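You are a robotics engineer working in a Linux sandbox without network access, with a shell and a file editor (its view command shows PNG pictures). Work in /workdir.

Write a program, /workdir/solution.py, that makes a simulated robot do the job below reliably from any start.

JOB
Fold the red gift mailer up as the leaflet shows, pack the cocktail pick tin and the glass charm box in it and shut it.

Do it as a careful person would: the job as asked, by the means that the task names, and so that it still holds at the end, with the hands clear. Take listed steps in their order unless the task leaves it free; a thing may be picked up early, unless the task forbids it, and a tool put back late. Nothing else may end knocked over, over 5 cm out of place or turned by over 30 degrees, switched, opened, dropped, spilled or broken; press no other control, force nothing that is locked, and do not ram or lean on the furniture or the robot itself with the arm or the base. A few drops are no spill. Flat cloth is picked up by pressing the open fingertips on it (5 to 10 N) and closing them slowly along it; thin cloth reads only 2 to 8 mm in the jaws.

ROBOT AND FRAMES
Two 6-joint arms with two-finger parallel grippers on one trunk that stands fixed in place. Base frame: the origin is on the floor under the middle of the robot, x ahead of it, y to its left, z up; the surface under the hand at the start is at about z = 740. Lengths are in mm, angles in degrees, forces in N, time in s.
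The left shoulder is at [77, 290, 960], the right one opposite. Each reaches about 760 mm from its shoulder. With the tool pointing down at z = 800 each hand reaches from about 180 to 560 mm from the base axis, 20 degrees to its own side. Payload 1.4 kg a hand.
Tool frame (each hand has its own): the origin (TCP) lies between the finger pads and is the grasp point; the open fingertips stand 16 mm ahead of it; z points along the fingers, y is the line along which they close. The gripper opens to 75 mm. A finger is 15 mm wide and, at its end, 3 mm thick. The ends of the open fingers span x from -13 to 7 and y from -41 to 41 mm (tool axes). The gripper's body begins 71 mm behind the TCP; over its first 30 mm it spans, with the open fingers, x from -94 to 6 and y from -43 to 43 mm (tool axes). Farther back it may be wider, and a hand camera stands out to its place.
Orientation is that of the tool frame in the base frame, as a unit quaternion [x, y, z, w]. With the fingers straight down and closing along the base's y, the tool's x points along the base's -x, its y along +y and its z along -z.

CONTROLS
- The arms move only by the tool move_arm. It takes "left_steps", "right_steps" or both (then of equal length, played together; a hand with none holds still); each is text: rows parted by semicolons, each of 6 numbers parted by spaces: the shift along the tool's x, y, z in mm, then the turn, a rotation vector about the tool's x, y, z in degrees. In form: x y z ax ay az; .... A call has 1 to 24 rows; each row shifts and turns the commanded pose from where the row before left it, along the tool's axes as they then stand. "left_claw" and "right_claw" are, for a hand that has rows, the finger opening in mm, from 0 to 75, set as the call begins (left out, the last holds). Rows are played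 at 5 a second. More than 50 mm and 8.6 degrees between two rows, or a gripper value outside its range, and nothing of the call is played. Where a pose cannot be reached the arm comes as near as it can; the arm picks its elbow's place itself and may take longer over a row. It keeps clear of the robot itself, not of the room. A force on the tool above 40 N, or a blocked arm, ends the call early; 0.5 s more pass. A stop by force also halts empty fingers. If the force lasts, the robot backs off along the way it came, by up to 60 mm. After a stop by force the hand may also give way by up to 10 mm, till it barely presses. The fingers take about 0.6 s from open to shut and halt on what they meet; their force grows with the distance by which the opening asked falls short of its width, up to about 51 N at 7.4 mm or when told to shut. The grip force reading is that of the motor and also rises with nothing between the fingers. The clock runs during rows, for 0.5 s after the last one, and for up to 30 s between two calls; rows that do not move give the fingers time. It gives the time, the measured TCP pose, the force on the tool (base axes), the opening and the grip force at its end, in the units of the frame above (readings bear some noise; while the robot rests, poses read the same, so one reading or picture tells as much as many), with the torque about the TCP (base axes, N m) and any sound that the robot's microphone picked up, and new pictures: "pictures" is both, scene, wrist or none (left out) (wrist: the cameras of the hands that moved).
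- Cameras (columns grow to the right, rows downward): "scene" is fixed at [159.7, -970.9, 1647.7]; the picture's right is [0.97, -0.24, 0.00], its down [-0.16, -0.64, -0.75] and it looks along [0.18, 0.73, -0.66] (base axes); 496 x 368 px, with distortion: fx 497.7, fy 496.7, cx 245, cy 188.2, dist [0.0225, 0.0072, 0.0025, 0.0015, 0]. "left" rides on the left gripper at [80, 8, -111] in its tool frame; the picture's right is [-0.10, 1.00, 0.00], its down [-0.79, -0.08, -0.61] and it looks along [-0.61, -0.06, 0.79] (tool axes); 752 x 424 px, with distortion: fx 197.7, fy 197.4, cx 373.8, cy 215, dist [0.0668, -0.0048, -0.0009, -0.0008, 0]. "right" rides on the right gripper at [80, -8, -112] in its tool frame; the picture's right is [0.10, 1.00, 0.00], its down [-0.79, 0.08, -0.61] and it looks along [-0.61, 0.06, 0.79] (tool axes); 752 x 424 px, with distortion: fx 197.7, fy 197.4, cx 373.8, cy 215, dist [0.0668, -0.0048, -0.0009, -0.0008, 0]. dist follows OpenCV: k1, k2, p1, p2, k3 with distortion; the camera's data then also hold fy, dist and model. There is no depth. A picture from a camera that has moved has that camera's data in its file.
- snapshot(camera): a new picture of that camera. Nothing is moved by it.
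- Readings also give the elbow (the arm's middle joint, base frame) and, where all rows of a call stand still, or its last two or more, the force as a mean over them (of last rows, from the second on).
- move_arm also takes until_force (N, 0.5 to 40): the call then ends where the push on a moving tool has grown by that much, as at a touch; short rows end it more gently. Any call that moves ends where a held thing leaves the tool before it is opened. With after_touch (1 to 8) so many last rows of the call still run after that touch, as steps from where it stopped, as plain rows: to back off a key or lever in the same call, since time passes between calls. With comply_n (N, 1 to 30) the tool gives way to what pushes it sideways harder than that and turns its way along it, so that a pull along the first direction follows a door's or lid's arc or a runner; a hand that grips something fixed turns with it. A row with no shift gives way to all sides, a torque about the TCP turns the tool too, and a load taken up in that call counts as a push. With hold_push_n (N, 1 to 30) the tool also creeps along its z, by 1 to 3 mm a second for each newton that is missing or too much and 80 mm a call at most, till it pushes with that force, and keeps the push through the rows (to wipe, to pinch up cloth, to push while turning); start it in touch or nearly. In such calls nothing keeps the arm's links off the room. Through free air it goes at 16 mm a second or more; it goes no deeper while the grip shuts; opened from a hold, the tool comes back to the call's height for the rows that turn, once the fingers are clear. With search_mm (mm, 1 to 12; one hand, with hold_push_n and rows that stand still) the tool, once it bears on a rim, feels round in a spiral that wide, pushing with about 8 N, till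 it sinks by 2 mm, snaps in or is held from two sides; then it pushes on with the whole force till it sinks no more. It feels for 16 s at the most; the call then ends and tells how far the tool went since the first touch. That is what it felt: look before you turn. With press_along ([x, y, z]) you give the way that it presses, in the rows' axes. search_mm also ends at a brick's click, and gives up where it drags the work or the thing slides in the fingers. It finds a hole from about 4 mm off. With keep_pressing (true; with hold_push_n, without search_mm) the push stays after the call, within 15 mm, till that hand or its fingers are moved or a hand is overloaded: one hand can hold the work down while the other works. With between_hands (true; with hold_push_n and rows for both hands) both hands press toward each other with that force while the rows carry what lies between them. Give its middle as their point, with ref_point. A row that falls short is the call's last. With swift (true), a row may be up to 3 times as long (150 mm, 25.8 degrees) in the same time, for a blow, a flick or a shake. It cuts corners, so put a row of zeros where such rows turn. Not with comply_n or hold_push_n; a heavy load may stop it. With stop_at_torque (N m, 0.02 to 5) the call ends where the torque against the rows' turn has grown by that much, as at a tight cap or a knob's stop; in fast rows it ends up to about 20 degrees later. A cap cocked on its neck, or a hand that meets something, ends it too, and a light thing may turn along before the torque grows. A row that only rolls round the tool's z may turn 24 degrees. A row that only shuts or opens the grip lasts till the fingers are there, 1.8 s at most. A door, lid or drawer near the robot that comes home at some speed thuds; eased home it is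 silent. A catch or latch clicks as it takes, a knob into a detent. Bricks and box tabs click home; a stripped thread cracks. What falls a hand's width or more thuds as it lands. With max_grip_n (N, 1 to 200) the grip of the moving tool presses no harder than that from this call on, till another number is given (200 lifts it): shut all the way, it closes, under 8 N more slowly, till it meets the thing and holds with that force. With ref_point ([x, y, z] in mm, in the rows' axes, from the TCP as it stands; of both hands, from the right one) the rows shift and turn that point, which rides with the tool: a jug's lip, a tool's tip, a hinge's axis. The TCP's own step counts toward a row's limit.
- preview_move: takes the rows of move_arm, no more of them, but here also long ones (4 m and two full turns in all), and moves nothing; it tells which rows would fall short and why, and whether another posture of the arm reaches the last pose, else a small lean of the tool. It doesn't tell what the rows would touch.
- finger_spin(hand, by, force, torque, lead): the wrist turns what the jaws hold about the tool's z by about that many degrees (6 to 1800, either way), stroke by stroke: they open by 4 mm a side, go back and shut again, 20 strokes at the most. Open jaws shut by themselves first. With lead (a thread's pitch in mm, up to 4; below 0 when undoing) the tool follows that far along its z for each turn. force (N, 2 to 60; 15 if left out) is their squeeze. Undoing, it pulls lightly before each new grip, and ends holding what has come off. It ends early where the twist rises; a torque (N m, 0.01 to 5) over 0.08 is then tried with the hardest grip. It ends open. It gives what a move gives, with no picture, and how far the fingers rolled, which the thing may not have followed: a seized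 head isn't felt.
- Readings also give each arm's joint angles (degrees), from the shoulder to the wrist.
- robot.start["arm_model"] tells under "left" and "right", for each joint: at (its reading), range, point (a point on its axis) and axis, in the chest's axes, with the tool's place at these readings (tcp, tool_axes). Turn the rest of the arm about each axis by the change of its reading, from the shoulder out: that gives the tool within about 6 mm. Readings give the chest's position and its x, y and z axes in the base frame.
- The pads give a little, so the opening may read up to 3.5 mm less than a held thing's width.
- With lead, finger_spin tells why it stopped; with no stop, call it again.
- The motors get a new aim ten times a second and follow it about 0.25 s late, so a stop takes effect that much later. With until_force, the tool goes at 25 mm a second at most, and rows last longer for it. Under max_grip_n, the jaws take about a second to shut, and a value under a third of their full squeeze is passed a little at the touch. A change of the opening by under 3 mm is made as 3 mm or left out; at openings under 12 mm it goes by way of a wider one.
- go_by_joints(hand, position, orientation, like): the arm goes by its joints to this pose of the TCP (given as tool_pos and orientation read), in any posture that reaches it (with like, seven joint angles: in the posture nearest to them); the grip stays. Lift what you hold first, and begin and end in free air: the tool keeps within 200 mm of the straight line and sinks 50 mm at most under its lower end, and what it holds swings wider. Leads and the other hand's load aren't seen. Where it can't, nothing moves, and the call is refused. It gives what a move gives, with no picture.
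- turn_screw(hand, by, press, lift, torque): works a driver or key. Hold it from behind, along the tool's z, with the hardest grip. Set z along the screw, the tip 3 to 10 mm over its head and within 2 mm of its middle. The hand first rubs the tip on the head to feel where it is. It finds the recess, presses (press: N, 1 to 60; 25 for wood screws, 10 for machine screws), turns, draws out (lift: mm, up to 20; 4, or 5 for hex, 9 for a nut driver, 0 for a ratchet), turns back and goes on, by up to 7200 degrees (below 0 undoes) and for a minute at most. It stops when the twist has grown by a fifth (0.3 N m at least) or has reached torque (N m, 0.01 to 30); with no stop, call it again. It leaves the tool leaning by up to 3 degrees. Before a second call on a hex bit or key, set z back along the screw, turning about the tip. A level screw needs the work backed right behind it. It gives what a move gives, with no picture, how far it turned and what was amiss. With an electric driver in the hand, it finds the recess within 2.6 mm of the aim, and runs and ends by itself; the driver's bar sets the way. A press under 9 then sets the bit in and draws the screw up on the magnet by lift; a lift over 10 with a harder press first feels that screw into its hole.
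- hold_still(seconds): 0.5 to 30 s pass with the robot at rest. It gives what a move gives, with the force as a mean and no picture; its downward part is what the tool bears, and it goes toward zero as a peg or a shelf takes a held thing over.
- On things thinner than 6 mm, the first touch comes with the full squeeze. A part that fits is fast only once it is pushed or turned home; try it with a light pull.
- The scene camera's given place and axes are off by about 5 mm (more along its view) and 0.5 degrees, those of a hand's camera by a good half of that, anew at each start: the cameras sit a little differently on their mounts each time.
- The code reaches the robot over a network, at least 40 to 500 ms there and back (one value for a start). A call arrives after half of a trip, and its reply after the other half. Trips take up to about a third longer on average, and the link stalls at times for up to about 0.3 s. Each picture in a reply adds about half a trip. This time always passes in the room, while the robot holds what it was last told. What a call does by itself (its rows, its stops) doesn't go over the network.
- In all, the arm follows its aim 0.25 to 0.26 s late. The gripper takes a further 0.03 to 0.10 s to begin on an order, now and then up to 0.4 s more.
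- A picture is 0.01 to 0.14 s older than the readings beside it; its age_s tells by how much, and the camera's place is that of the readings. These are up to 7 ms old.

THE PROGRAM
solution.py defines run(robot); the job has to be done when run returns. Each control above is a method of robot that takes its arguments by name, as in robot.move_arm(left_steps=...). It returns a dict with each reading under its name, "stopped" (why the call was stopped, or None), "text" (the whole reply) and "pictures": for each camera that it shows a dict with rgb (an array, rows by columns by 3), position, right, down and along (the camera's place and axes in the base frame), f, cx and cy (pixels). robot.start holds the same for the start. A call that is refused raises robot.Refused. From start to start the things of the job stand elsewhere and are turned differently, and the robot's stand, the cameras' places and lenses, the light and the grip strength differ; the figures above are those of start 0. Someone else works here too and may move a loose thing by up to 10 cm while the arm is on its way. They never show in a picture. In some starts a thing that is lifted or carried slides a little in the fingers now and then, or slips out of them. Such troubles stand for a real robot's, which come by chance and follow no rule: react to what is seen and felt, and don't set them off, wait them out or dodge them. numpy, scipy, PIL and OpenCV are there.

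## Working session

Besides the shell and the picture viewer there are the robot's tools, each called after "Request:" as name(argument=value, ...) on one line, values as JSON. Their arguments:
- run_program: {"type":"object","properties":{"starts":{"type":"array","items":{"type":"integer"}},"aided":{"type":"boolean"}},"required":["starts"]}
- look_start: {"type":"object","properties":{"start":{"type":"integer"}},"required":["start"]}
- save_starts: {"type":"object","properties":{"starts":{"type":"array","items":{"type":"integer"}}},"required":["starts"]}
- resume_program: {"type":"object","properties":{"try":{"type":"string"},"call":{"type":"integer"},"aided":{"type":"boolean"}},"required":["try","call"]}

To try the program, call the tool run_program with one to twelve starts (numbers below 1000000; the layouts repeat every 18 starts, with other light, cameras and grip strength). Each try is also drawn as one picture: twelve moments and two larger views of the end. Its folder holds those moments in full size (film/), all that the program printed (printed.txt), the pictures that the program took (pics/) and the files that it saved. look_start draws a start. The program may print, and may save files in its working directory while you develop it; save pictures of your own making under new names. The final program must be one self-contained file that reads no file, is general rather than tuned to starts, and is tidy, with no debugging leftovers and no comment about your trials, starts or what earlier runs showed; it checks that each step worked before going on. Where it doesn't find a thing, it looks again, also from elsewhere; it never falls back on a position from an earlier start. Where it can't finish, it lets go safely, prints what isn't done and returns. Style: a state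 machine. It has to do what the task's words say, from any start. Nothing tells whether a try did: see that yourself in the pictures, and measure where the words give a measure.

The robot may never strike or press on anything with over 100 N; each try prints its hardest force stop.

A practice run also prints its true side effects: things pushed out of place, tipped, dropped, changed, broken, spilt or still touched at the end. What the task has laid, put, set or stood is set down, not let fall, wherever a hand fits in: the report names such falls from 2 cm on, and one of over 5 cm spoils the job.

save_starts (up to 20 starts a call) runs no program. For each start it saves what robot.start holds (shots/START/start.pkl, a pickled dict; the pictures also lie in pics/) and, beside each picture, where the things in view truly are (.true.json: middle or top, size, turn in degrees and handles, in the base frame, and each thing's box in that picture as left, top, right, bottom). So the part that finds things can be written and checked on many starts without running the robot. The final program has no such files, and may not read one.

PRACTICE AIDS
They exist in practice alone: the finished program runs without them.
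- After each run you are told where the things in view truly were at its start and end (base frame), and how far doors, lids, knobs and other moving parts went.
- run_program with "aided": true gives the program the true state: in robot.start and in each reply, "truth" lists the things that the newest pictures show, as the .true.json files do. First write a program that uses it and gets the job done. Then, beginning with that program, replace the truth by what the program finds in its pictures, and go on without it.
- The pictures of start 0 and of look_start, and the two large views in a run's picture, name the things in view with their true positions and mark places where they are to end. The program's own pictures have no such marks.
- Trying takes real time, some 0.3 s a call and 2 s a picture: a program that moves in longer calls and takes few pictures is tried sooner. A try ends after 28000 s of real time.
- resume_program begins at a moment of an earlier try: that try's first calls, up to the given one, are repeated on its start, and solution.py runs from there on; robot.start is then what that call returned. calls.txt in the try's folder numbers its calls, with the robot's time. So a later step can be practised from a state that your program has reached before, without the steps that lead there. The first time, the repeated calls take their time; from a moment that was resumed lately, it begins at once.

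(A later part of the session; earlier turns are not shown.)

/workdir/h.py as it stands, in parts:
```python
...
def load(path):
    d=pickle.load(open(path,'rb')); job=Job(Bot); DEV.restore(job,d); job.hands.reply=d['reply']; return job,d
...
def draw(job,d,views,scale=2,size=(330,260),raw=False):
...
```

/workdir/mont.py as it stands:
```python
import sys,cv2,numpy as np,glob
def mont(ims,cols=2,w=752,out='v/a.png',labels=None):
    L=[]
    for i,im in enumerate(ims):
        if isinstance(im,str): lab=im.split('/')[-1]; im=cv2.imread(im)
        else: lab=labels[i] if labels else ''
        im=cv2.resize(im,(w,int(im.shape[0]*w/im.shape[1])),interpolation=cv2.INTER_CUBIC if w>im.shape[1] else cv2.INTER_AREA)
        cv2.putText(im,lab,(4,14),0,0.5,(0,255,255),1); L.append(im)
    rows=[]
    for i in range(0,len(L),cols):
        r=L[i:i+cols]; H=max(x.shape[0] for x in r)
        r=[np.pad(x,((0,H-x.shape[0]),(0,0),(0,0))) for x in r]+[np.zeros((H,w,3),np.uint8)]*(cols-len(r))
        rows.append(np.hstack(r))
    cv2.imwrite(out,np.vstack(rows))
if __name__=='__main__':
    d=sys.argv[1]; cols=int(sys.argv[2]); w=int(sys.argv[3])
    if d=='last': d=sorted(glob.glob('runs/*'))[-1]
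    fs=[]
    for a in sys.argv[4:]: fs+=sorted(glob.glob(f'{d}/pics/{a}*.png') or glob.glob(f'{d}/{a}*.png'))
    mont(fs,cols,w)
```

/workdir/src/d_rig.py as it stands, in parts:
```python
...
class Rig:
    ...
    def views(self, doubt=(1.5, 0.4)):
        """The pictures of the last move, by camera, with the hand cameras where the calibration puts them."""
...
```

```bash
cd /workdir && cat src/d_rig.py; sed -n 1,110p src/e_hands.py
```

```text
# ---------------------------------------------------------------- the arms

JOINTS = [0, 1, 3, 4, 5, 6]
FINGERTIP = vec(0, 0, 16)
SERVO_GAIN = vec(80, 80, 80, 10, 10, 10)            # N m per radian
LINK_FLEX = vec(0.05, 0.03, 0.08, 0.55, 0.3, 0.3)   # degrees per N m that the readings miss
FRICTION_LAG = vec(0.4, 0.8, 0.6, 0.45, 0.45, 0.35)  # degrees


def solid(points):
    """A convex solid, as points along the lines between its corners."""
    return np.array([a + (b - a) * t for a, b in itertools.combinations(np.array(points, float), 2)
                     for t in (0, 0.25, 0.5, 0.75, 1)])


def block(xs, ys, zs):
    return solid(list(itertools.product(xs, ys, zs)))


FINGER = solid([(x, y, 19) for x in (-10, 10) for y in (-3, 6)]
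               + [(x, y, -58) for x in (-100, 10) for y in (-3, 32)])
PALM = block((-100, 12), (-75, 75), (-56, -100))
WRIST = block((-85, -5), (-40, 40), (-100, -210))
CAMERA = block((0, 115), (-32, 32), (-92, -148))
JOINT = block((-45, 45), (-45, 45), (-45, 45))
TRUNK = block((-100, 166), (-430, 430), (790, 878))


def hand_solids(opening, camera=True):
    """A hand's solids in the tool's frame, with some room to spare."""
    finger = FINGER + opening / 2 * V
    return [finger, finger * (1, -1, 1), PALM, WRIST] + [CAMERA] * camera


OPEN_HAND = [ConvexHull(part).equations for part in hand_solids(75)]


class Step:
    """A waypoint in the mailer's frame: a fingertip's place, the tool's axes and the force it is to exert.

    finger is the offset of that fingertip along the tool's y.
    """

    def __init__(self, at, axes, force=NO_FORCE, finger=0.0):
        self.at, self.axes, self.finger = np.array(at, float), axes, finger
        self.force = np.array(force, float)


class Arm:
    """An arm's kinematics, its calibration, and the soft joints' give and lag."""

    def __init__(self, side, start):
        self.side, self.name = side, NAME[side]
        model, chest = start["arm_model"][self.name], np.array(start["chest position"])
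        self.zero, self.range = np.array(model["at"])[JOINTS], np.array(model["range"])[JOINTS]
        self.points = np.array(model["point"])[JOINTS] + chest
        self.axes = np.array([unit(axis) for axis in np.array(model["axis"])[JOINTS]])
        self.tcp = np.array(model["tcp"]) + chest
        self.tool_axes = Rotation.from_matrix(np.array(model["tool_axes"]).T).as_matrix()
        self.calibration = np.zeros(12)   # joint offsets, then the camera's shift and turn on its mount
        self.lag, self.trim, self.torque = np.zeros(6), np.zeros(6), np.zeros(6)
        self.nudge = np.zeros(3)
        self.read(start)
        self.command = self.pose
        self.restart()

    def read(self, reply):
        self.pose = (np.array(reply[self.name + "_tool_pos"], float),
                     Rotation.from_quat(reply[self.name + "_orientation"]).as_matrix())
        self.joints = self.inverse(*self.pose, np.array(reply[self.name + "_joint angles"])[JOINTS])
        self.opening = reply[self.name + "_opening"]

    def restart(self):
        """Gives up the last waypoint for the present pose."""
        self.aimed_joints, self.torque, self.nudge = self.joints, np.zeros(6), np.zeros(3)
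        place, axes = self.true_pose()
        self.aim = place + axes @ FINGERTIP, axes, NO_FORCE

    def chain(self, joints):
        """The TCP, the tool's axes, and each joint's point and axis."""
        turn, shift, points, axes = np.eye(3), np.zeros(3), [], []
        for point, axis, angle in zip(self.points, self.axes, joints - self.zero):
            points.append(turn @ point + shift)
            axes.append(turn @ axis)
            joint = rotation(axis * angle)
            shift, turn = shift + turn @ (point - joint @ point), turn @ joint
        return turn @ self.tcp + shift, turn @ self.tool_axes, np.array(points), np.array(axes)

    def inverse(self, place, tool_axes, joints):
        joints = np.array(joints, float)
        for _ in range(30):
            now, now_axes, points, axes = self.chain(joints)
            error = np.r_[place - now, 3 * rotvec(tool_axes @ now_axes.T)]
            if error @ error < 1e-4:
                break
            jacobian = np.vstack([np.radians(np.cross(axes, now - points)).T, 3 * axes.T])
            step = np.linalg.solve(jacobian.T @ jacobian + 1e-3 * np.eye(6), jacobian.T @ error)
            joints += step * min(1, 25 / abs(step).max())
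        return joints

    def sag(self, joints):
        """How far the links bend under their own weight, as joint angles."""
        _, tool_axes, p, axes = self.chain(joints)
        masses = vec(0, 1.2, 1.0, 0.45, 0.4, 0.7)[:, None]
        centres = np.array([p[0], (p[1] + p[2]) / 2, (p[2] + p[3]) / 2, p[4], p[5], p[5] + 40 * tool_axes[:, 2]])
        moments = np.array([(masses[i:] * (centres[i:] - p[i])).sum(0) for i in range(6)])
        return 9.81e-3 * np.cross(moments, axes)[:, 2] * LINK_FLEX * (0, 1, 1, 1, 1, 0)

    def true_pose(self):
        return self.chain(self.joints + self.calibration[:6] + self.sag(self.joints) - self.torque * LINK_FLEX)[:2]

    def levers(self, joints):
        """Joint torque (N m) for each newton at the fingertips."""
        place, tool_axes, points, axes = self.chain(joints)
        return np.cross(axes, place + tool_axes @ FINGERTIP - points) / 1000

    def posture(self, tip, axes):
        """The joints for a pose, with the wrist's roll taken within its range."""
        joints = self.inverse(tip - axes @ FINGERTIP, axes, self.zero)
        joints[5] = (joints[5] + 180) % 360 - 180
        return joints

    def margin(self, tip, axes):
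        """How far the joints stay from their stops (degrees) with the fingertips at tip; negative out of reach."""
        joints = self.posture(tip, axes)
        place, reached = self.chain(joints)[:2]
        miss = norm(place + reached @ FINGERTIP - tip)
        return -miss if miss > 1 else min((joints - self.range[:, 0]).min(), (self.range[:, 1] - joints).min())

    def joints_for(self, tip, axes, near):
        """The joint readings at which the fingertips truly lie at tip."""
        true = self.inverse(tip - axes @ FINGERTIP, axes, near + self.calibration[:6])
        return true - self.calibration[:6] - self.sag(true)

    def plan(self, goals, stride, twist):
        """Rows that carry the fingertips through the goals, leading them so far as to exert each goal's force."""
        tip, axes, force = self.aim
        joints, rows, command = self.joints_for(tip, axes, self.joints), [], self.command
        for goal_tip, goal_axes, goal_force in self.with_wide_turns_split(goals):
            turn = rotvec(axes.T @ goal_axes)
            count = max(norm(goal_tip - tip) / stride, norm(turn) / twist, norm(goal_force - force) / 2.5)
            for t in np.linspace(0, 1, max(1, int(np.ceil(count - 0.05))) + 1)[1:]:
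                before = joints
                joints = self.joints_for(tip + (goal_tip - tip) * t, axes @ rotation(turn * t), joints)
                self.lag = np.clip(self.lag + 2 * (joints - before), -FRICTION_LAG, FRICTION_LAG)
                self.torque = self.bearable(joints, self.levers(joints) @ (force + (goal_force - force) * t))
                lead = np.degrees(self.torque / SERVO_GAIN) + self.torque * LINK_FLEX + self.lag + self.trim
                last, command = command, self.chain(np.clip(joints + lead, *(self.range + (2, -2)).T))[:2]
                rows += rows_between(last, command)
            tip, axes, force = goal_tip, goal_axes, goal_force
        self.aim, self.aimed_joints = (tip, axes, force), joints
        return rows

    def with_wide_turns_split(self, goals):
        """Puts a goal halfway into each wide turn, so that the wrist rolls the way round that its range allows."""
        for last, goal in zip([self.aim, *goals], goals):
            if norm(rotvec(last[1].T @ goal[1])) > 100:
                halfway = self.chain((self.posture(*last[:2]) + self.posture(*goal[:2])) / 2)[1]
                yield (last[0] + goal[0]) / 2, halfway, goal[2]
            yield goal

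    def follow(self, rows):
        """Keeps track of the commanded pose through rows that were played."""
        for row in rows:
            place, axes = self.command
            self.command = place + axes @ row[:3], axes @ rotation(row[3:])

    def reaches_aim(self):
        """Tells whether the last waypoint lies within the joints' ranges, or all but."""
        joints = np.clip(self.aimed_joints + self.calibration[:6], *self.range.T)
        place, axes = self.chain(joints)[:2]
        return norm(place + axes @ FINGERTIP - self.aim[0]) < 30

    def bearable(self, joints, torque):
        """Scales torque down so that the command stays within the lead that the controller allows."""
        place, axes = self.chain(joints)[:2]
        led, led_axes = self.chain(joints + np.degrees(torque / SERVO_GAIN))[:2]
        return torque / max(1, norm(led - place) / 118, norm(rotvec(axes.T @ led_axes)) / 22.5)

    def mount(self, picture):
        """The hand camera's given axes and place in the tool's frame."""
        (place, axes), (camera, eye) = self.pose, given_camera(picture)
        return axes.T @ camera, axes.T @ (eye - place)

    def camera(self, mount, joints, calibration):
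        place, axes = self.chain(joints + calibration[:6] + self.sag(joints))[:2]
        return axes @ rotation(calibration[9:]) @ mount[0], place + axes @ (mount[1] + calibration[6:9])

    def solids(self, own_camera):
        place, axes = self.true_pose()
        points = self.chain(self.joints)[2]
        links = [] if own_camera else [np.vstack([JOINT + a, JOINT + b]) for a, b in zip(points[1:], points[2:])]
        return [part @ axes.T + place for part in hand_solids(self.opening, not own_camera)] + links


def rows_between(pose, goal):
    (place, axes), turn = pose, rotvec(pose[1].T @ goal[1])
    count = max(1, int(np.ceil(max(norm(goal[0] - place) / 49, norm(turn) / 8.5))))
    return [np.r_[(axes @ rotation(turn * i / count)).T @ (goal[0] - place), turn] / count for i in range(count)]


def given_camera(picture):
    return np.column_stack([picture["right"], picture["down"], picture["along"]]), np.array(picture["position"], float)


class Rig:
    """Moves the fingertips in the mailer's frame and takes calibrated pictures."""

    def __init__(self, robot, mailer):
        self.robot, self.mailer, self.reply = robot, mailer, robot.start
        self.arms = {side: Arm(side, robot.start) for side in SIDES}
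        self.scene = given_camera(robot.start["pictures"]["scene"])
        self.sightings, self.clicks, self.load = [], 0, None

    def call(self, control, **arguments):
        try:
            self.reply = getattr(self.robot, control)(**arguments)
        except self.robot.Refused as refusal:
            self.restart(SIDES)
            raise Trouble(f"a move was refused: {refusal}") from refusal
        for arm in self.arms.values():
            arm.read(self.reply)
        self.clicks += sum(line.count("click") for line in self.reply["text"].split("\n") if line.startswith("heard"))
        DEV.called(self, control, arguments)  #D

    def restart(self, sides):
        for side in sides:
            self.arms[side].restart()

    def tip(self, side, finger=0.0):
        (origin, frame), (place, axes) = self.mailer.frame(), self.arms[side].true_pose()
        return frame.T @ (place + axes @ (FINGERTIP + finger * V) - origin)

    def axes(self, side):
        """The aimed axes of a tool."""
        return self.mailer.frame()[1].T @ self.arms[side].aim[1]

    def aimed(self, side):
        """The waypoint that a hand was last sent to."""
        (origin, frame), (tip, axes, force) = self.mailer.frame(), self.arms[side].aim
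        return Step(frame.T @ (tip - origin), frame.T @ axes, frame.T @ force)

    def fixed(self, x, y, height, axes, force=NO_FORCE):
        """A waypoint that is given in the base frame, with its height over the table."""
        origin, frame = self.mailer.frame()
        return Step(frame.T @ (vec(x, y, TABLE + height) - origin), frame.T @ axes, force)

    def go(self, ways, claws=None, stride=35, twist=7.5, rest=0, grip=None, pictures=None, retries=2, exact=True):
        """Plays a waypoint, or a list of them, for each hand in ways; claws are finger openings by hand.

        Unless exact, a pose out of reach is let pass.
        """
        origin, frame = self.mailer.frame()
        ways = {side: way if isinstance(way, list) else [way] for side, way in ways.items()}
        rows = {side: self.arms[side].plan(
            [(origin + frame @ (step.at - step.finger * step.axes[:, 1]), frame @ step.axes, frame @ step.force)
             for step in way], stride, twist) for side, way in ways.items()}
        if exact and not all(self.arms[side].reaches_aim() for side in rows):
            self.restart(rows)
            raise Trouble("a pose is out of reach")
        count = max(map(len, rows.values())) + rest
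        for first in range(0, count, 24):
            last = min(count, first + 24)
            hitch = self.play({side: (own + [np.zeros(6)] * count)[first:last] for side, own in rows.items()},
                              claws or {}, grip, pictures if last == count else None)
            if hitch:
                ends = {side: self.aimed(side) for side in SIDES}
                self.restart(SIDES)
                if retries and "left the tool" in hitch:
                    return self.go(ends, claws, stride, twist, rest, grip, pictures, retries - 1, exact)
                if exact or self.reply["stopped"]:
                    raise Trouble(hitch)
                return

    def play(self, rows, claws, grip=None, pictures=None):
        """Makes one move and keeps track of the commanded poses. Tells why the move ended early, if it did."""
        arguments = {NAME[side] + "_claw": float(opening) for side, opening in claws.items()}
        for side, own in rows.items():
            arguments[NAME[side] + "_steps"] = ";".join(" ".join(f"{x:.3f}" for x in row) for row in own)
        arguments.update({key: value for key, value in (("max_grip_n", grip), ("pictures", pictures)) if value})
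        self.call("move_arm", **arguments)
        if self.reply["stopped"]:
            for arm in self.arms.values():
                arm.command = arm.pose
            return self.reply["stopped"]
        short = re.search(r"(left|right) hand out of reach.*?row (\d+).*?short by ([\d.]+) mm", self.reply["text"])
        for side, own in rows.items():
            own = own[:int(short[2])] if short else own
            if short and short[1] == NAME[side]:
                own[-1] = own[-1] * max(0.0, 1 - float(short[3]) / (norm(own[-1][:3]) + 1e-6))
            self.arms[side].follow(own)
        return short and "a pose was out of reach"

    def claw(self, sides, opening, grip=200, rows=3):
        """Sets the fingers while the hands keep still."""
        self.play({side: [np.zeros(6)] * rows for side in sides}, dict.fromkeys(sides, opening), grip)
        if self.reply["stopped"]:
            ends = {side: self.aimed(side) for side in SIDES}
            self.restart(SIDES)
            self.go(ends, dict.fromkeys(sides, opening), rest=rows)

    def settle(self, ways, within=1.5, **options):
        """Goes as go does, then trims away what the soft joints fell short by."""
        self.go(ways, **options)
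        ends = {side: way[-1] if isinstance(way, list) else way for side, way in ways.items()}
        off = [side for side, end in ends.items() if norm(end.at - self.tip(side, end.finger)) > within]
        for side in off:
            arm = self.arms[side]
            arm.trim = np.clip(arm.trim + 0.8 * (arm.aimed_joints - arm.joints), -2.5, 2.5)
        if off:
            self.go({side: ends[side] for side in off})

    def track(self, steps, limit=4, gain=0.6, level=False, **options):
        """Goes to one waypoint a hand, and builds up a small extra force against the error that is left."""
        self.go({side: Step(step.at, step.axes, step.force + self.arms[side].nudge, step.finger)
                 for side, step in steps.items()}, **options)
        keep = vec(1, 1, not level)
        for side, step in steps.items():
            error = keep * (step.at - self.tip(side, step.finger))
            nudge = self.arms[side].nudge + gain * keep * (self.stiffness(side) @ error)
            self.arms[side].nudge = nudge / max(1, norm(nudge) / limit)

    def stiffness(self, side):
        frame, levers = self.mailer.frame()[1], self.arms[side].levers(self.arms[side].joints)
        return frame.T @ np.linalg.inv(levers.T @ (levers / SERVO_GAIN[:, None])) @ frame / 1000

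    def relax(self, *sides):
        for side in sides:
            self.arms[side].nudge = np.zeros(3)

    def lift(self, sides, height):
        """Takes the force off the hands and raises them."""
        self.relax(*sides)
        self.go({side: [Step(self.tip(side) + rise * Z, self.axes(side)) for rise in (0, height)] for side in sides})

    def wait(self, seconds):
        self.call("hold_still", seconds=seconds)

    def take_pictures(self):
        self.play(both([np.zeros(6)]), {}, pictures="both")

    def views(self, doubt=(1.5, 0.4)):
        """The pictures of the last move, by camera, with the hand cameras where the calibration puts them."""
        views = {}
        for name, picture in self.reply["pictures"].items():
            solids = [TRUNK] + [part for arm in self.arms.values() for part in arm.solids(arm.name == name)]
            if name == "scene":
                views[name] = View(picture, *self.scene, (0.5, 0.03), solids)
            for side, arm in self.arms.items():
                if arm.name == name:
                    camera = arm.camera(arm.mount(picture), arm.joints, arm.calibration)
                    views[side] = View(picture, *camera, doubt, solids)
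        return views

    def sight(self, side):
        """Fits the last picture of a hand camera to the flat blank and keeps it for the calibration."""
        view, arm = self.views((15, 4))[side], self.arms[side]
        share, info = refine(self.mailer, [view], reaches=(32, 22, 14, 8, 4, 3), place_doubt=1e-3)
        DEV.sighted(self, side, view, share)  #D
        if share > 0.7:
            spread = np.linalg.inv(info)[3:9, 3:9] + np.diag(vec(0.8, 0.8, 0.8, 0.2, 0.2, 0.2) ** 2)
            self.sightings.append((side, arm.mount(self.reply["pictures"][arm.name]), arm.joints,
                                   view.axes, view.eye, np.linalg.inv(np.linalg.cholesky(spread))))

    def sight_both(self):
        for side in SIDES:
            self.sight(side)

    def blank_unmoved(self):
        """Tells from the last scene picture whether the blank still lies where it is believed to."""
        believed = self.mailer.place
        share = refine(self.mailer, [self.views()["scene"]], reaches=(6, 4, 3))[0]
        moved, self.mailer.place = abs(self.mailer.place - believed), believed
        return share > 0.6 and (moved < (4, 4, 1.2)).all()

    def calibrate(self):
        """Solves for both arms' calibrations and for the shift and turn by which the scene camera is off."""
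        pivot = vec(350, 0, TABLE)
        doubt = np.r_[np.tile([1.5, 1.5, 1.5, 2.5, 2, 2.5, 1.5, 1.5, 2, 0.3, 0.3, 0.3], 2), 8, 8, 0.7]

        def corrected(axes, eye, x):
            turn = rotation(x[26] * Z)
            return turn @ axes, pivot + turn @ (eye - pivot) + vec(*x[24:26], 0)

        def errors(x):
            parts = [x / doubt]
            for side, mount, joints, axes, eye, weight in self.sightings:
                axes, eye = corrected(axes, eye, x)
                own_axes, own_eye = self.arms[side].camera(mount, joints, x[:12] if side == LEFT else x[12:24])
                error = weight @ np.r_[own_eye - eye, rotvec(own_axes @ axes.T)]
                parts.append(error / (1 + error @ error / 50) ** 0.25)
            return np.concatenate(parts)

        x = np.r_[self.arms[LEFT].calibration, self.arms[RIGHT].calibration, 0, 0, 0]
        for _ in range(5):
            error = errors(x)
            jacobian = np.stack([(errors(x + 0.02 * e) - error) / 0.02 for e in np.eye(27)], 1)
            x -= np.linalg.lstsq(jacobian, error, rcond=None)[0]
        DEV.log("calibration", x[:12], x[12:24], x[24:], np.linalg.norm(errors(x)[27:].reshape(-1, 6), axis=1))  #D
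        self.arms[LEFT].calibration, self.arms[RIGHT].calibration = x[:12], x[12:24]
        self.scene = corrected(*self.scene, x)
        self.sightings = [(*old[:3], *corrected(*old[3:5], x), old[5]) for old in self.sightings]
        self.mailer.place = np.r_[corrected(np.eye(3), self.mailer.frame()[0], x)[1][:2], self.mailer.place[2] + x[26]]


# ----------------------------------------------------------- the hand work

LID_HINGE = vec(0, 57, 64.25)


def front_point(u, angle, height):
    """A point of the front wall, which stands at angle."""
    cos, sin = cos_sin(angle)
    return vec(u, -56.5 - height * cos, THICK / 2 + height * sin)


def ear_point(side, end, wall, angle, radius, height, behind):
    """A point just behind an ear of the front (end -1) or back (end 1) wall, and the way that it folds."""
    (wall_cos, wall_sin), (cos, sin) = cos_sin(wall), cos_sin(angle)
    up, inside = vec(0, end * wall_cos, wall_sin), vec(0, -end * wall_sin, wall_cos)
    radial, onward = side * U * cos + inside * sin, inside * cos - side * U * sin
    return vec(side * 90, end * 56.5, THICK / 2) + height * up + radius * radial - behind * onward, onward


def lid_point(lid, along, u=0.0, above=0.0):
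    cos, sin = cos_sin(lid)
    return LID_HINGE + vec(u, above * cos - along * sin, above * sin + along * cos)


def flap_point(lid, flap, along, u=0.0, above=0.0):
    return lid_point(lid, 109.5) + lid_point(lid + flap, along, u, above) - LID_HINGE


class Hands(Rig):
    """The folds, one method each. They begin and end with the hands in free air."""

    def stand_by(self, shift=0.0):
        """Takes both hands out to the sides and takes pictures from there."""
        x, y = np.clip(self.mailer.place[0] - 30, 290, 370), 0.6 * self.mailer.place[1]
        self.go({side: self.fixed(x + shift / 2, y - side * (245 + shift), 150 + abs(shift),
                                  tool(90 * side, 35 - max(0, shift) / 3, 180 + side * 20)) for side in SIDES},
                claws=both(75), rest=2, grip=200, pictures="both")
        for side, arm in self.arms.items():
            if norm(self.tip(side) - self.aimed(side).at) > 12:
                arm.trim, arm.command = np.zeros(6), arm.pose
                arm.restart()

    def withdraw(self):
        """Lets go of the card and draws both hands out of the mailer."""
        self.relax(*SIDES)
        self.go({side: Step(self.tip(side), self.axes(side)) for side in SIDES}, exact=False)
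        self.put_load_back()
        self.play(both([np.zeros(6)] * 3), {side: min(75, arm.opening + 20) for side, arm in self.arms.items()}, 200)
        ways = {}
        for side in SIDES:
            axes = self.axes(side)
            u, v, z = self.tip(side) - 40 * axes[:, 2]
            ways[side] = [Step((u, v, z), axes), Step((u, v, max(z, 95)), axes),
                          Step((side * max(side * u, 200), v, max(z, 120)), axes)]
        self.go(ways, stride=20, exact=False)

    def pin(self, side, u, v, axes, force):
        """Holds the card down on the table with the fingertips; returns the waypoint that does so."""
        self.settle({side: Step((u, v, 14), axes)}, within=2)
        self.go({side: Step((u, v, 4), axes, -3 * Z)}, stride=6)
        self.go({side: Step(self.tip(side), axes, -force * Z)})
        return Step(self.tip(side), axes, -force * Z)

    def pinch(self, sides, what, grip):
        """Shuts the fingers on a sheet of card."""
        self.claw(sides, 0, grip, rows=6)
        if not all(1 < self.arms[side].opening < 8 for side in sides):
            raise Trouble(f"the fingers missed {what}")

    def swing(self, side, centre, radius, angles, axes, push, start=V, squeeze=0.0, most=9.0, finger=0.0, give=0.5):
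        """Carries a fingertip round a crease, pushing the harder the more it lags. Returns the last push."""
        stretch = 0.0
        for angle in angles:
            cos, sin = cos_sin(angle)
            radial, onward = start * cos + Z * sin, Z * cos - start * sin
            self.go({side: Step(centre + (radius + stretch) * radial, axes, push * onward - squeeze * radial, finger)},
                    stride=12)
            reached = self.tip(side, finger) - centre
            push = np.clip(push - 0.7 * (onward @ self.stiffness(side) @ onward) * (reached @ onward), -2, most)
            stretch = np.clip(give * (reached @ radial - radius), -12, 12)
        return push

    def slide(self, sides, goal, down, squeeze=0.0):
        """Takes the mailer to goal with the hands that are on it; a single hand has to turn with it."""
        spots, axes = {side: self.tip(side) for side in sides}, {side: self.axes(side) for side in sides}
        start, way = self.mailer.place, goal - self.mailer.place
        count = int(max(norm(way[:2]) / 25, abs(way[2]) / 7)) + 1
        for index in range(1, count + 6):
            self.mailer.place = start + way * min(1, index / count)
            if len(sides) > 1:
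                axes = {side: self.axes(side) for side in sides}
            lag = {side: (spots[side] - self.tip(side)) * (1, 1, 0) for side in sides}
            if index > count and max(map(norm, lag.values())) < 4:
                break
            forces = {side: down * (0.4 * lag[side] / max(4, norm(lag[side])) - Z) - side * squeeze * U
                      for side in sides}
            self.track({side: Step(spots[side], axes[side], forces[side]) for side in sides},
                       gain=0.8, level=True, stride=12)
        self.relax(*sides)

    def drag_spot(self, side, goal):
        """Where and how a hand presses on the blank. Tilting it toward the robot keeps the press from fading."""
        def in_base(spot, place):
            return vec(*place[:2], TABLE) + rotation(place[2] * Z) @ spot

        spots = [vec(side * 140, -35, 0), vec(side * 140, 10, 0), vec(side * 140, 40, 0), vec(side * 118, 85, 0)]
        spots = spots[:1 if self.mailer.angle["back"] > 12 else 4]
        places = self.mailer.place, goal
        spot = min(spots, key=lambda spot: max(abs(in_base(spot, place)[0] - 370) for place in places))
        for tilt in (14, 7, 0) if self.mailer.angle["back"] < 50 else (5,):
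```

```bash
cd /workdir && ls -d */ | head -20; ls -d */ | wc -l; cat s.sh r.sh; grep -l "slipped\|left the tool" -r --include=printed.txt . | head -40
```

```text
pics/
runs/
shots/
src/
start0/
v/
6
# s.sh RUNGLOB : states, looks, troubles
for d in runs/$1*; do echo "#### $d"; grep -E '===|LOOK|item|OVERR|>>|Trace|Error' $d/out.txt | sed 's/ real=[0-9]*//' | cut -c1-${2:-200}; done
# r.sh RUN FROM TO : call lines
awk -v a=$2 -v b=$3 '{n=($1=="===")?$2:$1; if (n ~ /^[0-9]+$/) c=n+0; if (c>=a && c<=b) print}' runs/$1*/out.txt | cut -c1-${4:-220}
./runs/100_start2019/printed.txt
./runs/098_start1004/printed.txt
./runs/099_start2019/printed.txt
```

```bash
cd /workdir && ls runs | sed 's/_.*//' | uniq -c | tail -22 | tr '\n' ' '; echo; for r in 098_start1004 099_start2019; do echo "## $r"; cat runs/$r/printed.txt | tail -5; ls runs/$r; done; grep -n "stow\|pick\|set_down\|park" runs/099_start2019/out.txt | cut -c1-230 | tail -50
```

```text
      4 079       1 080       1 081       1 082       6 083       1 084       1 085       1 086      12 087      11 088       1 089       1 090       1 091       1 092       1 093       1 094       1 095       1 096      12 097      12 098      12 099       1 100 
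## 098_start1004
pack: stopped in row 11 (right hand): the held thing left the tool; the commanded pose is now the measured one
The mailer is folded, packed and shut.
calls.txt
film
film.png
pics
printed.txt
solution.py
## 099_start2019
pack: stopped in row 7 (right hand): the held thing left the tool; the commanded pose is now the measured one
The mailer is folded, packed and shut.
calls.txt
film
film.png
look_108.pkl
look_119.pkl
look_121.pkl
look_135.pkl
look_160.pkl
look_17.pkl
look_179.pkl
look_198.pkl
look_2.pkl
look_212.pkl
look_228.pkl
look_246.pkl
look_264.pkl
look_275.pkl
look_28.pkl
look_301.pkl
look_312.pkl
look_339.pkl
look_35.pkl
look_357.pkl
look_370.pkl
look_386.pkl
look_402.pkl
look_410.pkl
look_426.pkl
look_436.pkl
look_441.pkl
look_46.pkl
look_462.pkl
look_47.pkl
look_76.pkl
look_84.pkl
out.txt
pics
printed.txt
solution.py
st_0.pkl
st_108.pkl
st_119.pkl
st_135.pkl
st_160.pkl
st_17.pkl
st_179.pkl
st_198.pkl
st_2.pkl
st_212.pkl
st_228.pkl
st_246.pkl
st_264.pkl
st_28.pkl
st_301.pkl
st_339.pkl
st_35.pkl
st_357.pkl
st_370.pkl
st_386.pkl
st_402.pkl
st_410.pkl
st_426.pkl
st_436.pkl
st_441.pkl
st_462.pkl
st_47.pkl
st_76.pkl
st_84.pkl
411:  item cocktail pick tin [427.5 445.5 -91. ] err [  3.5 -10.5] 1
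413:  item cocktail pick tin [426. 444. -97.] err [  2. -12.] -5
414:342 pick:1369 L(-445 21 35)e(-2 0 3)o75 M(-11 5 y2)
415:343 pick:1369 L(-443 22 32)e(0 0 0)o75 M(-11 5 y2)
416:344 pick:1370 L(-441 21 6)e(2 -1 0)o75 M(-11 5 y2)
417:345 pick:1373 L(-441 21 6)e(2 -1 0)o75 M(-11 5 y2)
418:346 pick:1373 L(-440 18 3)e(2 -3 -3)o75 M(-11 5 y2)
419:347 claw:781<pick:1374 L(-440 19 2)e(3 -3 -4)o42 M(-11 5 y2)
420:348 carry:1385<stow:1425 L(-219 -12 32)e(-9 -2 -2)o42 M(-11 5 y2)
421:349 carry:1385<stow:1425 L(-210 -14 31)e(0 -4 -3)o42 M(-11 5 y2)
422:350 carry:1385<stow:1427 L(-1 2 56)e(-1 -2 -4)o42 M(-11 5 y2)
423:351 set_down:1391 L(-2 10 17)e(-2 -2 -4)o42 M(-11 5 y2)
424:352 set_down:1391 L(-2 11 17)e(-2 -1 -4)o42 M(-11 5 y2)
425:353 carry:1385<set_down:1392 L(-1 11 12)e(-1 -1 3)o42 M(-11 5 y2)
426:354 set_down:1393 L(-2 11 12)e(0 0 1)o42 M(-11 5 y2)
427:355 claw:781<set_down:1394 L(-3 10 11)e(-2 0 -1)o52 M(-11 5 y2)
428:356 stow:1430 L(-170 -18 128)e(0 2 3)o52 M(-11 5 y2)
437:360 pick:1369 R(357 0 31)e(2 1 -1)o75 M(-11 5 y2)
438:361 pick:1369 R(356 -2 30)e(1 -1 -2)o75 M(-11 5 y2)
439:362 pick:1370 R(357 -2 6)e(2 -1 0)o75 M(-11 5 y2)
440:363 pick:1373 R(357 -2 6)e(2 -1 0)o75 M(-11 5 y2)
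441:364 pick:1373 R(357 -3 5)e(1 -2 -1)o75 M(-11 5 y2)
442:365 claw:781<pick:1374 R(356 -1 4)e(1 -1 -2)o51 M(-11 5 y2)
443:366 carry:1385<stow:1425 R(209 -11 34)e(-1 -1 0)o22 M(-11 5 y2) >> ['stopped in row 7 (right hand): the held thing left the tool; the commanded pose is now the measured one']
454:373 pick:1369 R(207 -10 31)e(0 2 -1)o75 M(-10 9 y6)
455:374 pick:1369 R(207 -13 29)e(0 -2 -3)o75 M(-10 9 y6)
456:375 pick:1370 R(206 -10 8)e(-1 1 2)o75 M(-10 9 y6)
457:376 pick:1373 R(206 -10 8)e(-1 1 2)o75 M(-10 9 y6)
458:377 pick:1373 R(206 -13 5)e(-1 -1 -1)o75 M(-10 9 y6)
459:378 claw:781<pick:1374 R(205 -13 4)e(-2 -1 -2)o51 M(-10 9 y6)
460:379 carry:1385<park:1415 R(353 6 19)e(2 1 1)o51 M(-10 9 y6)
461:380 set_down:1391 R(353 8 19)e(2 3 2)o51 M(-10 9 y6)
462:381 set_down:1391 R(352 7 16)e(1 2 0)o51 M(-10 9 y6)
463:382 carry:1385<set_down:1392 R(352 1 4)e(1 -4 -1)o51 M(-10 9 y6)
464:383 set_down:1393 R(353 0 4)e(1 -1 0)o51 M(-10 9 y6)
465:384 claw:781<set_down:1394 R(353 -1 3)e(1 -2 -1)o62 M(-10 9 y6)
466:385 lift:819<park:1419 R(354 -1 82)e(1 0 -1)o62 M(-10 9 y6)
474:389 pick:1369 R(353 -35 28)e(-1 -4 -4)o75 M(-10 6 y1)
475:390 pick:1369 R(354 -33 29)e(0 -2 -3)o75 M(-10 6 y1)
476:391 pick:1370 R(354 -31 6)e(0 -1 0)o75 M(-10 6 y1)
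477:392 pick:1373 R(354 -31 6)e(0 -1 0)o75 M(-10 6 y1)
478:393 claw:781<pick:1374 R(354 -32 4)e(1 -1 -2)o51 M(-10 6 y1)
479:394 carry:1385<stow:1425 R(207 -12 34)e(-3 -2 0)o51 M(-10 6 y1)
480:395 carry:1385<stow:1427 R(1 -4 59)e(1 -4 -1)o51 M(-10 6 y1)
481:396 set_down:1391 R(-1 6 42)e(-1 -2 0)o51 M(-10 6 y1)
482:397 set_down:1391 R(-3 11 43)e(-3 3 1)o51 M(-10 6 y1)
483:398 carry:1385<set_down:1392 R(0 7 32)e(0 -1 2)o51 M(-10 6 y1)
484:399 set_down:1393 R(0 7 32)e(0 0 1)o51 M(-10 6 y1)
485:400 claw:781<set_down:1394 R(2 5 28)e(2 -2 -4)o62 M(-10 6 y1)
486:401 stow:1430 R(169 -20 124)e(-1 0 -1)o62 M(-10 6 y1)
```

```bash
cd /workdir && cat build.py; cat packed.py; grep -c "" runs/100_start2019/out.txt; cut -c1-220 runs/100_start2019/out.txt | tail -70
```

```text
"""build.py [final | key=value ...]"""
import sys,glob
final='final' in sys.argv; out=''
for f in sorted(glob.glob('/workdir/src/[a-f]_*.py')): out+=open(f).read().rstrip('\n')+'\n\n\n'
if final: out='\n'.join(l for l in out.split('\n') if not l.endswith('#D')).rstrip('\n')+'\n'
else:
    out+=open('/workdir/src/z_dev.py').read(); a=dict(x.split('=',1) for x in sys.argv[1:])
    if 'from' in a:
        fs=[(glob.glob(f'/workdir/runs/{r}/st_{n}.pkl')+glob.glob(f'/workdir/runs/{r}/look_{n}.pkl'))[0] for r,n in (x.split(':') for x in a.pop('from').split(','))]; out+=f"DEV.RESUME=dict(file={fs!r},state={a.pop('state',None)!r})\n"
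    if 'stop' in a: out+=f"DEV.STOP={a.pop('stop')!r}\n"
    if 'extra' in a: out+=open(a.pop('extra')).read()
    for k,v in a.items(): out+=f'DEV.{k.upper()}={v}\n'
open('/workdir/solution.py','w').write(out); compile(out,'solution','exec'); print(out.count('\n'),'lines')
"""packed.py RUNNO: per try, the left hand's view after the tin went in, after the box went in, and at the end"""
import sys,glob,json,cv2,numpy as np,os,re
from mont import mont
def crop(png,at,half):
    j=json.load(open(png[:-4]+'.json')); A=np.array([j['right'],j['down'],j['along']]); p=A@(np.array(at)-j['position'])
    x,y=j['f']*p[0]/p[2]+j['cx'],j['f']*p[1]/p[2]+j['cy']; r=int(half*j['f']/np.linalg.norm(p))
    im=cv2.getRectSubPix(cv2.imread(png),(2*r,2*r),(float(x),float(y)))
    return (255*(im/255.)**0.7).astype(np.uint8)
ims=[];lab=[]
for d in sorted(glob.glob(f'runs/{sys.argv[1]}_*')):
    ns=sorted({int(os.path.basename(f)[:3]) for f in glob.glob(d+'/pics/*.png')})
    kind=[''.join(c[0] for c in ('left','right','scene') if os.path.exists(f'{d}/pics/{n:03d}_{c}.png')) for n in ns]
    after=[i for i in range(1,len(ns)) if kind[i]=='lrs' and kind[i-1] in 'lr']
    tin=[i for i in after if kind[i-1]=='l'][-1]; box=after[-1]
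    for i,w in ((tin,'tin'),(box,'box'),(len(ns)-1,'end')):
        ims.append(crop(f'{d}/pics/{ns[i]:03d}_{"scene" if w=="end" else "left"}.png',(402,0,775),135)); lab.append(d.split('start')[1]+' '+w)
mont(ims,9,170,labels=lab)
93
=== 355 pack t=757 real=31 [399.1   1.5 -90.6] fw=89 bw=89 lfe=90 lbe=90 low=90 lwt=80 liw=99 rfe=90 rbe=90 row=90 rwt=82 riw=98
=== 355 pack t=757 real=31 [399.1   1.5 -90.6] fw=89 bw=89 lfe=90 lbe=90 low=90 lwt=80 liw=99 rfe=90 rbe=90 row=90 rwt=82 riw=98
356 stays_put:1368 R(347 -1 85)e(-1 1 0)o75 M(-11 5 y2)
  item glass charm box [ 394.  -350.5   87. ] err [-13.   -9.5] -3
357 stays_put:1368 R(354 -1 39)e(2 0 -1)o75 M(-11 5 y2)
  item glass charm box [ 394. -354.   87.] err [-13. -13.] -3
358 pick:1384 R(358 -2 31)e(2 0 -1)o75 M(-11 5 y2)
359 pick:1384 R(357 -2 30)e(2 -1 -2)o75 M(-11 5 y2)
360 pick:1385 R(357 -1 6)e(1 1 0)o75 M(-11 5 y2)
361 pick:1388 R(357 -1 6)e(2 0 0)o75 M(-11 5 y2)
362 pick:1388 R(356 -2 5)e(1 -1 -1)o75 M(-11 5 y2)
363 claw:789<pick:1389 R(357 -3 4)e(1 -2 -2)o51 M(-11 5 y2)
364 carry:1400<stow:2051 R(207 -12 34)e(-3 -2 0)o22 M(-11 5 y2) >> ['stopped in row 7 (right hand): the held thing left the tool; the commanded pose is now the measured one']
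365 withdraw:944 L(-243 -32 148)e(1 -1 -2)o74 R(206 -10 34)e(-2 1 1)o0 M(-11 5 y2)
366 withdraw:946 L(-243 -32 148)e(1 -1 -2)o74 R(205 -10 34)e(-3 1 1)o20 M(-11 5 y2)
367 withdraw:953 L(-266 -29 177)e(1 3 -3)o74 R(201 -16 122)e(-4 3 2)o20 M(-11 5 y2)
368 stand_by:933 L(-241 -31 150)e(3 1 0)o74 R(246 -23 151)e(0 4 1)o75 rbe=90 M(-11 5 y2)
  true cocktail pick tin [406.  46. 782.] 91.0 33 share 1.30
  true glass charm box [ 394. -195.  750.] 86.0 0 share 0.00
  LOOK True est fw=93 bw=89 err [ -4.8 -10.9  -1.7]  
=== 368 pack t=784 real=55 [399.2   1.1 -90.7] fw=89 bw=89 lfe=90 lbe=90 low=90 lwt=80 liw=99 rfe=90 rbe=90 row=90 rwt=82 riw=98
369 stays_put:1368 R(206 -14 85)e(-3 -1 0)o75 lfe=90 M(-11 5 y2)
  item glass charm box [ 385. -205.   87.] err [ -9. -10.] 1
370 stays_put:1368 R(205 -13 39)e(-2 -1 -1)o75 M(-11 5 y2)
  item glass charm box [ 383.5 -208.5   83. ] err [-10.5 -13.5] -3
371 pick:1384 R(209 -15 30)e(-1 -2 -2)o75 M(-11 5 y2)
372 pick:1384 R(210 -14 30)e(0 -1 -2)o75 M(-11 5 y2)
373 pick:1385 R(211 -13 7)e(1 1 1)o75 M(-11 5 y2)
374 pick:1388 R(211 -13 7)e(1 1 1)o75 M(-11 5 y2)
375 pick:1388 R(211 -14 5)e(1 -1 -1)o75 M(-11 5 y2)
376 claw:789<pick:1389 R(211 -14 3)e(1 -1 -3)o51 M(-11 5 y2)
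377 carry:1400<park:1430 R(353 6 18)e(2 1 0)o51 M(-11 5 y2)
378 set_down:1406 R(353 6 15)e(2 1 0)o51 M(-11 5 y2)
379 set_down:1406 R(352 6 15)e(1 1 0)o51 M(-11 5 y2)
380 carry:1400<set_down:1407 R(353 3 2)e(2 -2 -1)o51 M(-11 5 y2)
381 set_down:1408 R(354 4 2)e(1 1 0)o51 M(-11 5 y2)
382 claw:789<set_down:1409 R(354 3 2)e(1 0 0)o62 M(-11 5 y2)
383 lift:827<park:1434 R(355 7 80)e(1 3 -1)o62 M(-11 5 y2)
384 stand_by:933 L(-240 -33 149)e(4 0 -1)o74 R(242 -26 151)e(-3 1 1)o75 M(-11 5 y2)
  true cocktail pick tin [406.  46. 782.] 91.0 33 share 1.32
  true glass charm box [ 411. -337.  750.] 93.0 0 share 0.00
  LOOK True est fw=93 bw=89 err [ -4.5 -10.6  -1.7]  
=== 384 pack t=810 real=82 [399.5   1.4 -90.7] fw=89 bw=89 lfe=90 lbe=90 low=90 lwt=80 liw=99 rfe=90 rbe=90 row=90 rwt=82 riw=98
385 stays_put:1368 R(341 2 85)e(-4 -1 0)o75 M(-11 4 y2)
  item glass charm box [ 399.5 -346.    91. ] err [-11.5  -9. ] -2
386 stays_put:1368 R(347 5 40)e(0 1 0)o75 M(-11 4 y2)
  item glass charm box [ 398.  -349.5   95. ] err [-13.  -12.5] 2
387 pick:1384 R(351 2 31)e(0 -1 -1)o75 M(-11 4 y2)
388 pick:1384 R(351 2 31)e(0 -1 -1)o75 M(-11 4 y2)
389 pick:1385 R(351 2 6)e(0 -1 0)o75 M(-11 4 y2)
390 pick:1388 R(351 2 6)e(0 -1 0)o75 M(-11 4 y2)
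391 claw:789<pick:1389 R(351 2 4)e(0 -1 -2)o52 M(-11 4 y2)
392 carry:1400<stow:1440 R(207 -15 33)e(-3 -5 -1)o52 M(-11 4 y2)
393 carry:1400<stow:1442 R(-1 -3 65)e(-1 -3 5)o51 M(-11 4 y2)
394 set_down:1406 R(0 6 49)e(0 -2 6)o51 M(-14 7 y1)
395 set_down:1406 R(-1 6 48)e(-1 -2 6)o51 M(-15 7 y1)
396 carry:1400<set_down:1407 R(7 4 35)e(7 -4 5)o51 M(-15 7 y1)
397 set_down:1408 R(11 4 35)e(4 0 0)o51 M(-15 7 y1)
398 claw:789<set_down:1409 R(10 4 33)e(3 0 -2)o62 M(-15 7 y1)
399 stow:1445 R(169 -19 123)e(-1 1 -2)o62 M(-15 7 y1)
400 stand_by:933 L(-240 -33 148)e(4 0 -2)o74 R(247 -21 149)e(1 7 -1)o75 M(-15 7 y1)
  true cocktail pick tin [410.  50. 782.] 90.0 33 share 1.02
  true glass charm box [409.   3. 775.] 93.0 33 share 1.60
  LOOK True est fw=93 bw=89 err [ -4.3 -10.4  -1.9]  
=== 400 pack t=842 real=121 [402.7   5.6 -91.9] fw=89 bw=89 lfe=90 lbe=90 low=90 lwt=80 liw=99 rfe=90 rbe=90 row=90 rwt=82 riw=98
=== 400 pack t=842 real=121 [402.7   5.6 -91.9] fw=89 bw=89 lfe=90 lbe=90 low=90 lwt=80 liw=99 rfe=90 rbe=90 row=90 rwt=82 riw=98
=== 400 tuck_wings t=842 real=121 [402.7   5.6 -91.9] fw=89 bw=89 lfe=90 lbe=90 low=90 lwt=80 liw=99 rfe=90 rbe=90 row=90 rwt=82 riw=98
401 withdraw:944 L(-233 -40 147)e(2 1 -2)o74 R(252 -14 146)e(0 4 -3)o75 M(-11 4 y2)
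402 withdraw:946 L(-233 -42 146)e(2 0 -2)o74 R(252 -14 146)e(0 4 -3)o75 M(-11 4 y2)
403 withdraw:953 L(-254 -39 176)e(1 3 -3)o74 R(275 -10 175)e(0 3 -4)o75 M(-11 4 y2)
```

```bash
cd /workdir && cat h.py; ls runs/100_start2019/pics | tr '\n' ' '; cat mont.py
```

```text
"""offline harness for looks"""
import pickle,glob,sys,re,os,numpy as np,cv2
src=''
for f in sorted(glob.glob('/workdir/src/[a-f]_*.py')): src+=open(f).read()+'\n\n'
src+=open('/workdir/src/z_dev.py').read()
exec(compile(src,'sol','exec'))
START=pickle.load(open('/workdir/shots/0/start.pkl','rb'))
class Bot:
    start=START
    class Refused(Exception): pass
def load(path):
    d=pickle.load(open(path,'rb')); job=Job(Bot); DEV.restore(job,d); job.hands.reply=d['reply']; return job,d
def looks(pat):
    o=[]
    for r in sorted(glob.glob('/workdir/runs/'+pat)): o+=sorted(glob.glob(r+'/look_*.pkl'),key=lambda p:int(re.findall(r'\d+',p)[-1]))
    return o
def tag(p): return p.split('/')[-2].replace('start','')+':'+re.findall(r'\d+',p)[-1]
def draw(job,d,views,scale=2,size=(330,260),raw=False):
    out=[]
    for k,v in views.items():
        img=d['reply']['pictures'][NAME.get(k,k)]['rgb'][...,::-1].copy(); s=scale*(2 if k=='scene' else 1)
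        c=v.project(job.mailer.frame()[0]+40*Z); M=np.array([[s,0,size[0]*scale/2-s*c[0]],[0,s,size[1]*scale/2-s*c[1]]])
        img[cv2.morphologyEx(v.hidden,cv2.MORPH_GRADIENT,np.ones((2,2),np.uint8))>0]=(255,0,255)
        im=cv2.warpAffine(img,M,(size[0]*scale,size[1]*scale),flags=cv2.INTER_CUBIC)
        if not raw:
            for o in job.mailer.outlines(v.eye):
                cv2.polylines(im,[np.int32((v.project(o)*s+M[:,2])*16)],True,(255,255,0),1,cv2.LINE_AA,4)
        out.append(im)
    return np.hstack(out)
from scipy.optimize import least_squares
def _centres():
    C={}
    for k,(p,_,_,o) in PANELS.items():
        o=np.array(o,float); C[k]=(o.min(0)+o.max(0))/2
    return C
CEN=_centres()
def truth(d):
    """complete truth: place, angles (fresh ones, the others fitted to the centres of fresh parts)"""
    T=d['T']; m=Mailer(); t=T.get('red gift mailer')
    if t is None: return None
    m.place=vec(*t['centre'][:2],t['yaw']); fresh=[k for k,n in TN.items() if n in T and T[n]['n']==d['n']]
    for k,n in TN.items(): m.angle[k]=T[n]['now'] if n in T else 0.0
    m.angle['base']=float(t['tilt']) if t['tilt']>4 else 0.0
    free=[k for k in TN if k not in fresh and any(hangs_on(f,k) for f in fresh)]
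    old=vec(*[m.angle[k] for k in free])
    def res(x):
        for k,v in zip(free,x): m.angle[k]=v
        P=m.panels(); return np.concatenate([P[k][0]@vec(*CEN[k],0)+P[k][1]-T[TN[k]]['centre'] for k in fresh]+[0.02*(x-old)])
    if free and not m.angle['base']:
        x=least_squares(res,old).x; x=np.where(abs(x-old)<3,old,x); res(x)
    m.sure=set(fresh+free); m.fresh=t['n']==d['n']
    return m
387_left.json 387_left.png 387_right.json 387_right.png 387_scene.json 387_scene.png 388_left.json 388_left.png 389_left.json 389_left.png 403_left.json 403_left.png 403_right.json 403_right.png 403_scene.json 403_scene.png 404_right.json 404_right.png 405_right.json 405_right.png 416_left.json 416_left.png 416_right.json 416_right.png 416_scene.json 416_scene.png 417_right.json 417_right.png 418_right.json 418_right.png 432_left.json 432_left.png 432_right.json 432_right.png 432_scene.json 432_scene.png 433_right.json 433_right.png 434_right.json 434_right.png 448_left.json 448_left.png 448_right.json 448_right.png 448_scene.json 448_scene.png import sys,cv2,numpy as np,glob
def mont(ims,cols=2,w=752,out='v/a.png',labels=None):
    L=[]
    for i,im in enumerate(ims):
        if isinstance(im,str): lab=im.split('/')[-1]; im=cv2.imread(im)
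        else: lab=labels[i] if labels else ''
        im=cv2.resize(im,(w,int(im.shape[0]*w/im.shape[1])),interpolation=cv2.INTER_CUBIC if w>im.shape[1] else cv2.INTER_AREA)
        cv2.putText(im,lab,(4,14),0,0.5,(0,255,255),1); L.append(im)
    rows=[]
    for i in range(0,len(L),cols):
        r=L[i:i+cols]; H=max(x.shape[0] for x in r)
        r=[np.pad(x,((0,H-x.shape[0]),(0,0),(0,0))) for x in r]+[np.zeros((H,w,3),np.uint8)]*(cols-len(r))
        rows.append(np.hstack(r))
    cv2.imwrite(out,np.vstack(rows))
if __name__=='__main__':
    d=sys.argv[1]; cols=int(sys.argv[2]); w=int(sys.argv[3])
    if d=='last': d=sorted(glob.glob('runs/*'))[-1]
    fs=[]
    for a in sys.argv[4:]: fs+=sorted(glob.glob(f'{d}/pics/{a}*.png') or glob.glob(f'{d}/{a}*.png'))
    mont(fs,cols,w)
```

```bash
cd /workdir && cat > t48.py <<'E'
from h import *
from mont import mont
ims=[]
for p in sys.argv[1:]:
    r,n=p.split(':'); job,d=load(glob.glob(f'runs/{r}*/look_{n}.pkl')[0]); v=job.hands.views()
    ims.append(draw(job,d,v,2,(220,170),raw=True))
cv2.imwrite('v/a.png',(255*(np.vstack(ims)/255.)**0.75).astype(np.uint8))
E
ls runs/100_start2019/look*; python3 t48.py 100:355 100:400
```

```text
runs/100_start2019/look_355.pkl
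runs/100_start2019/look_368.pkl
runs/100_start2019/look_384.pkl
runs/100_start2019/look_400.pkl
```

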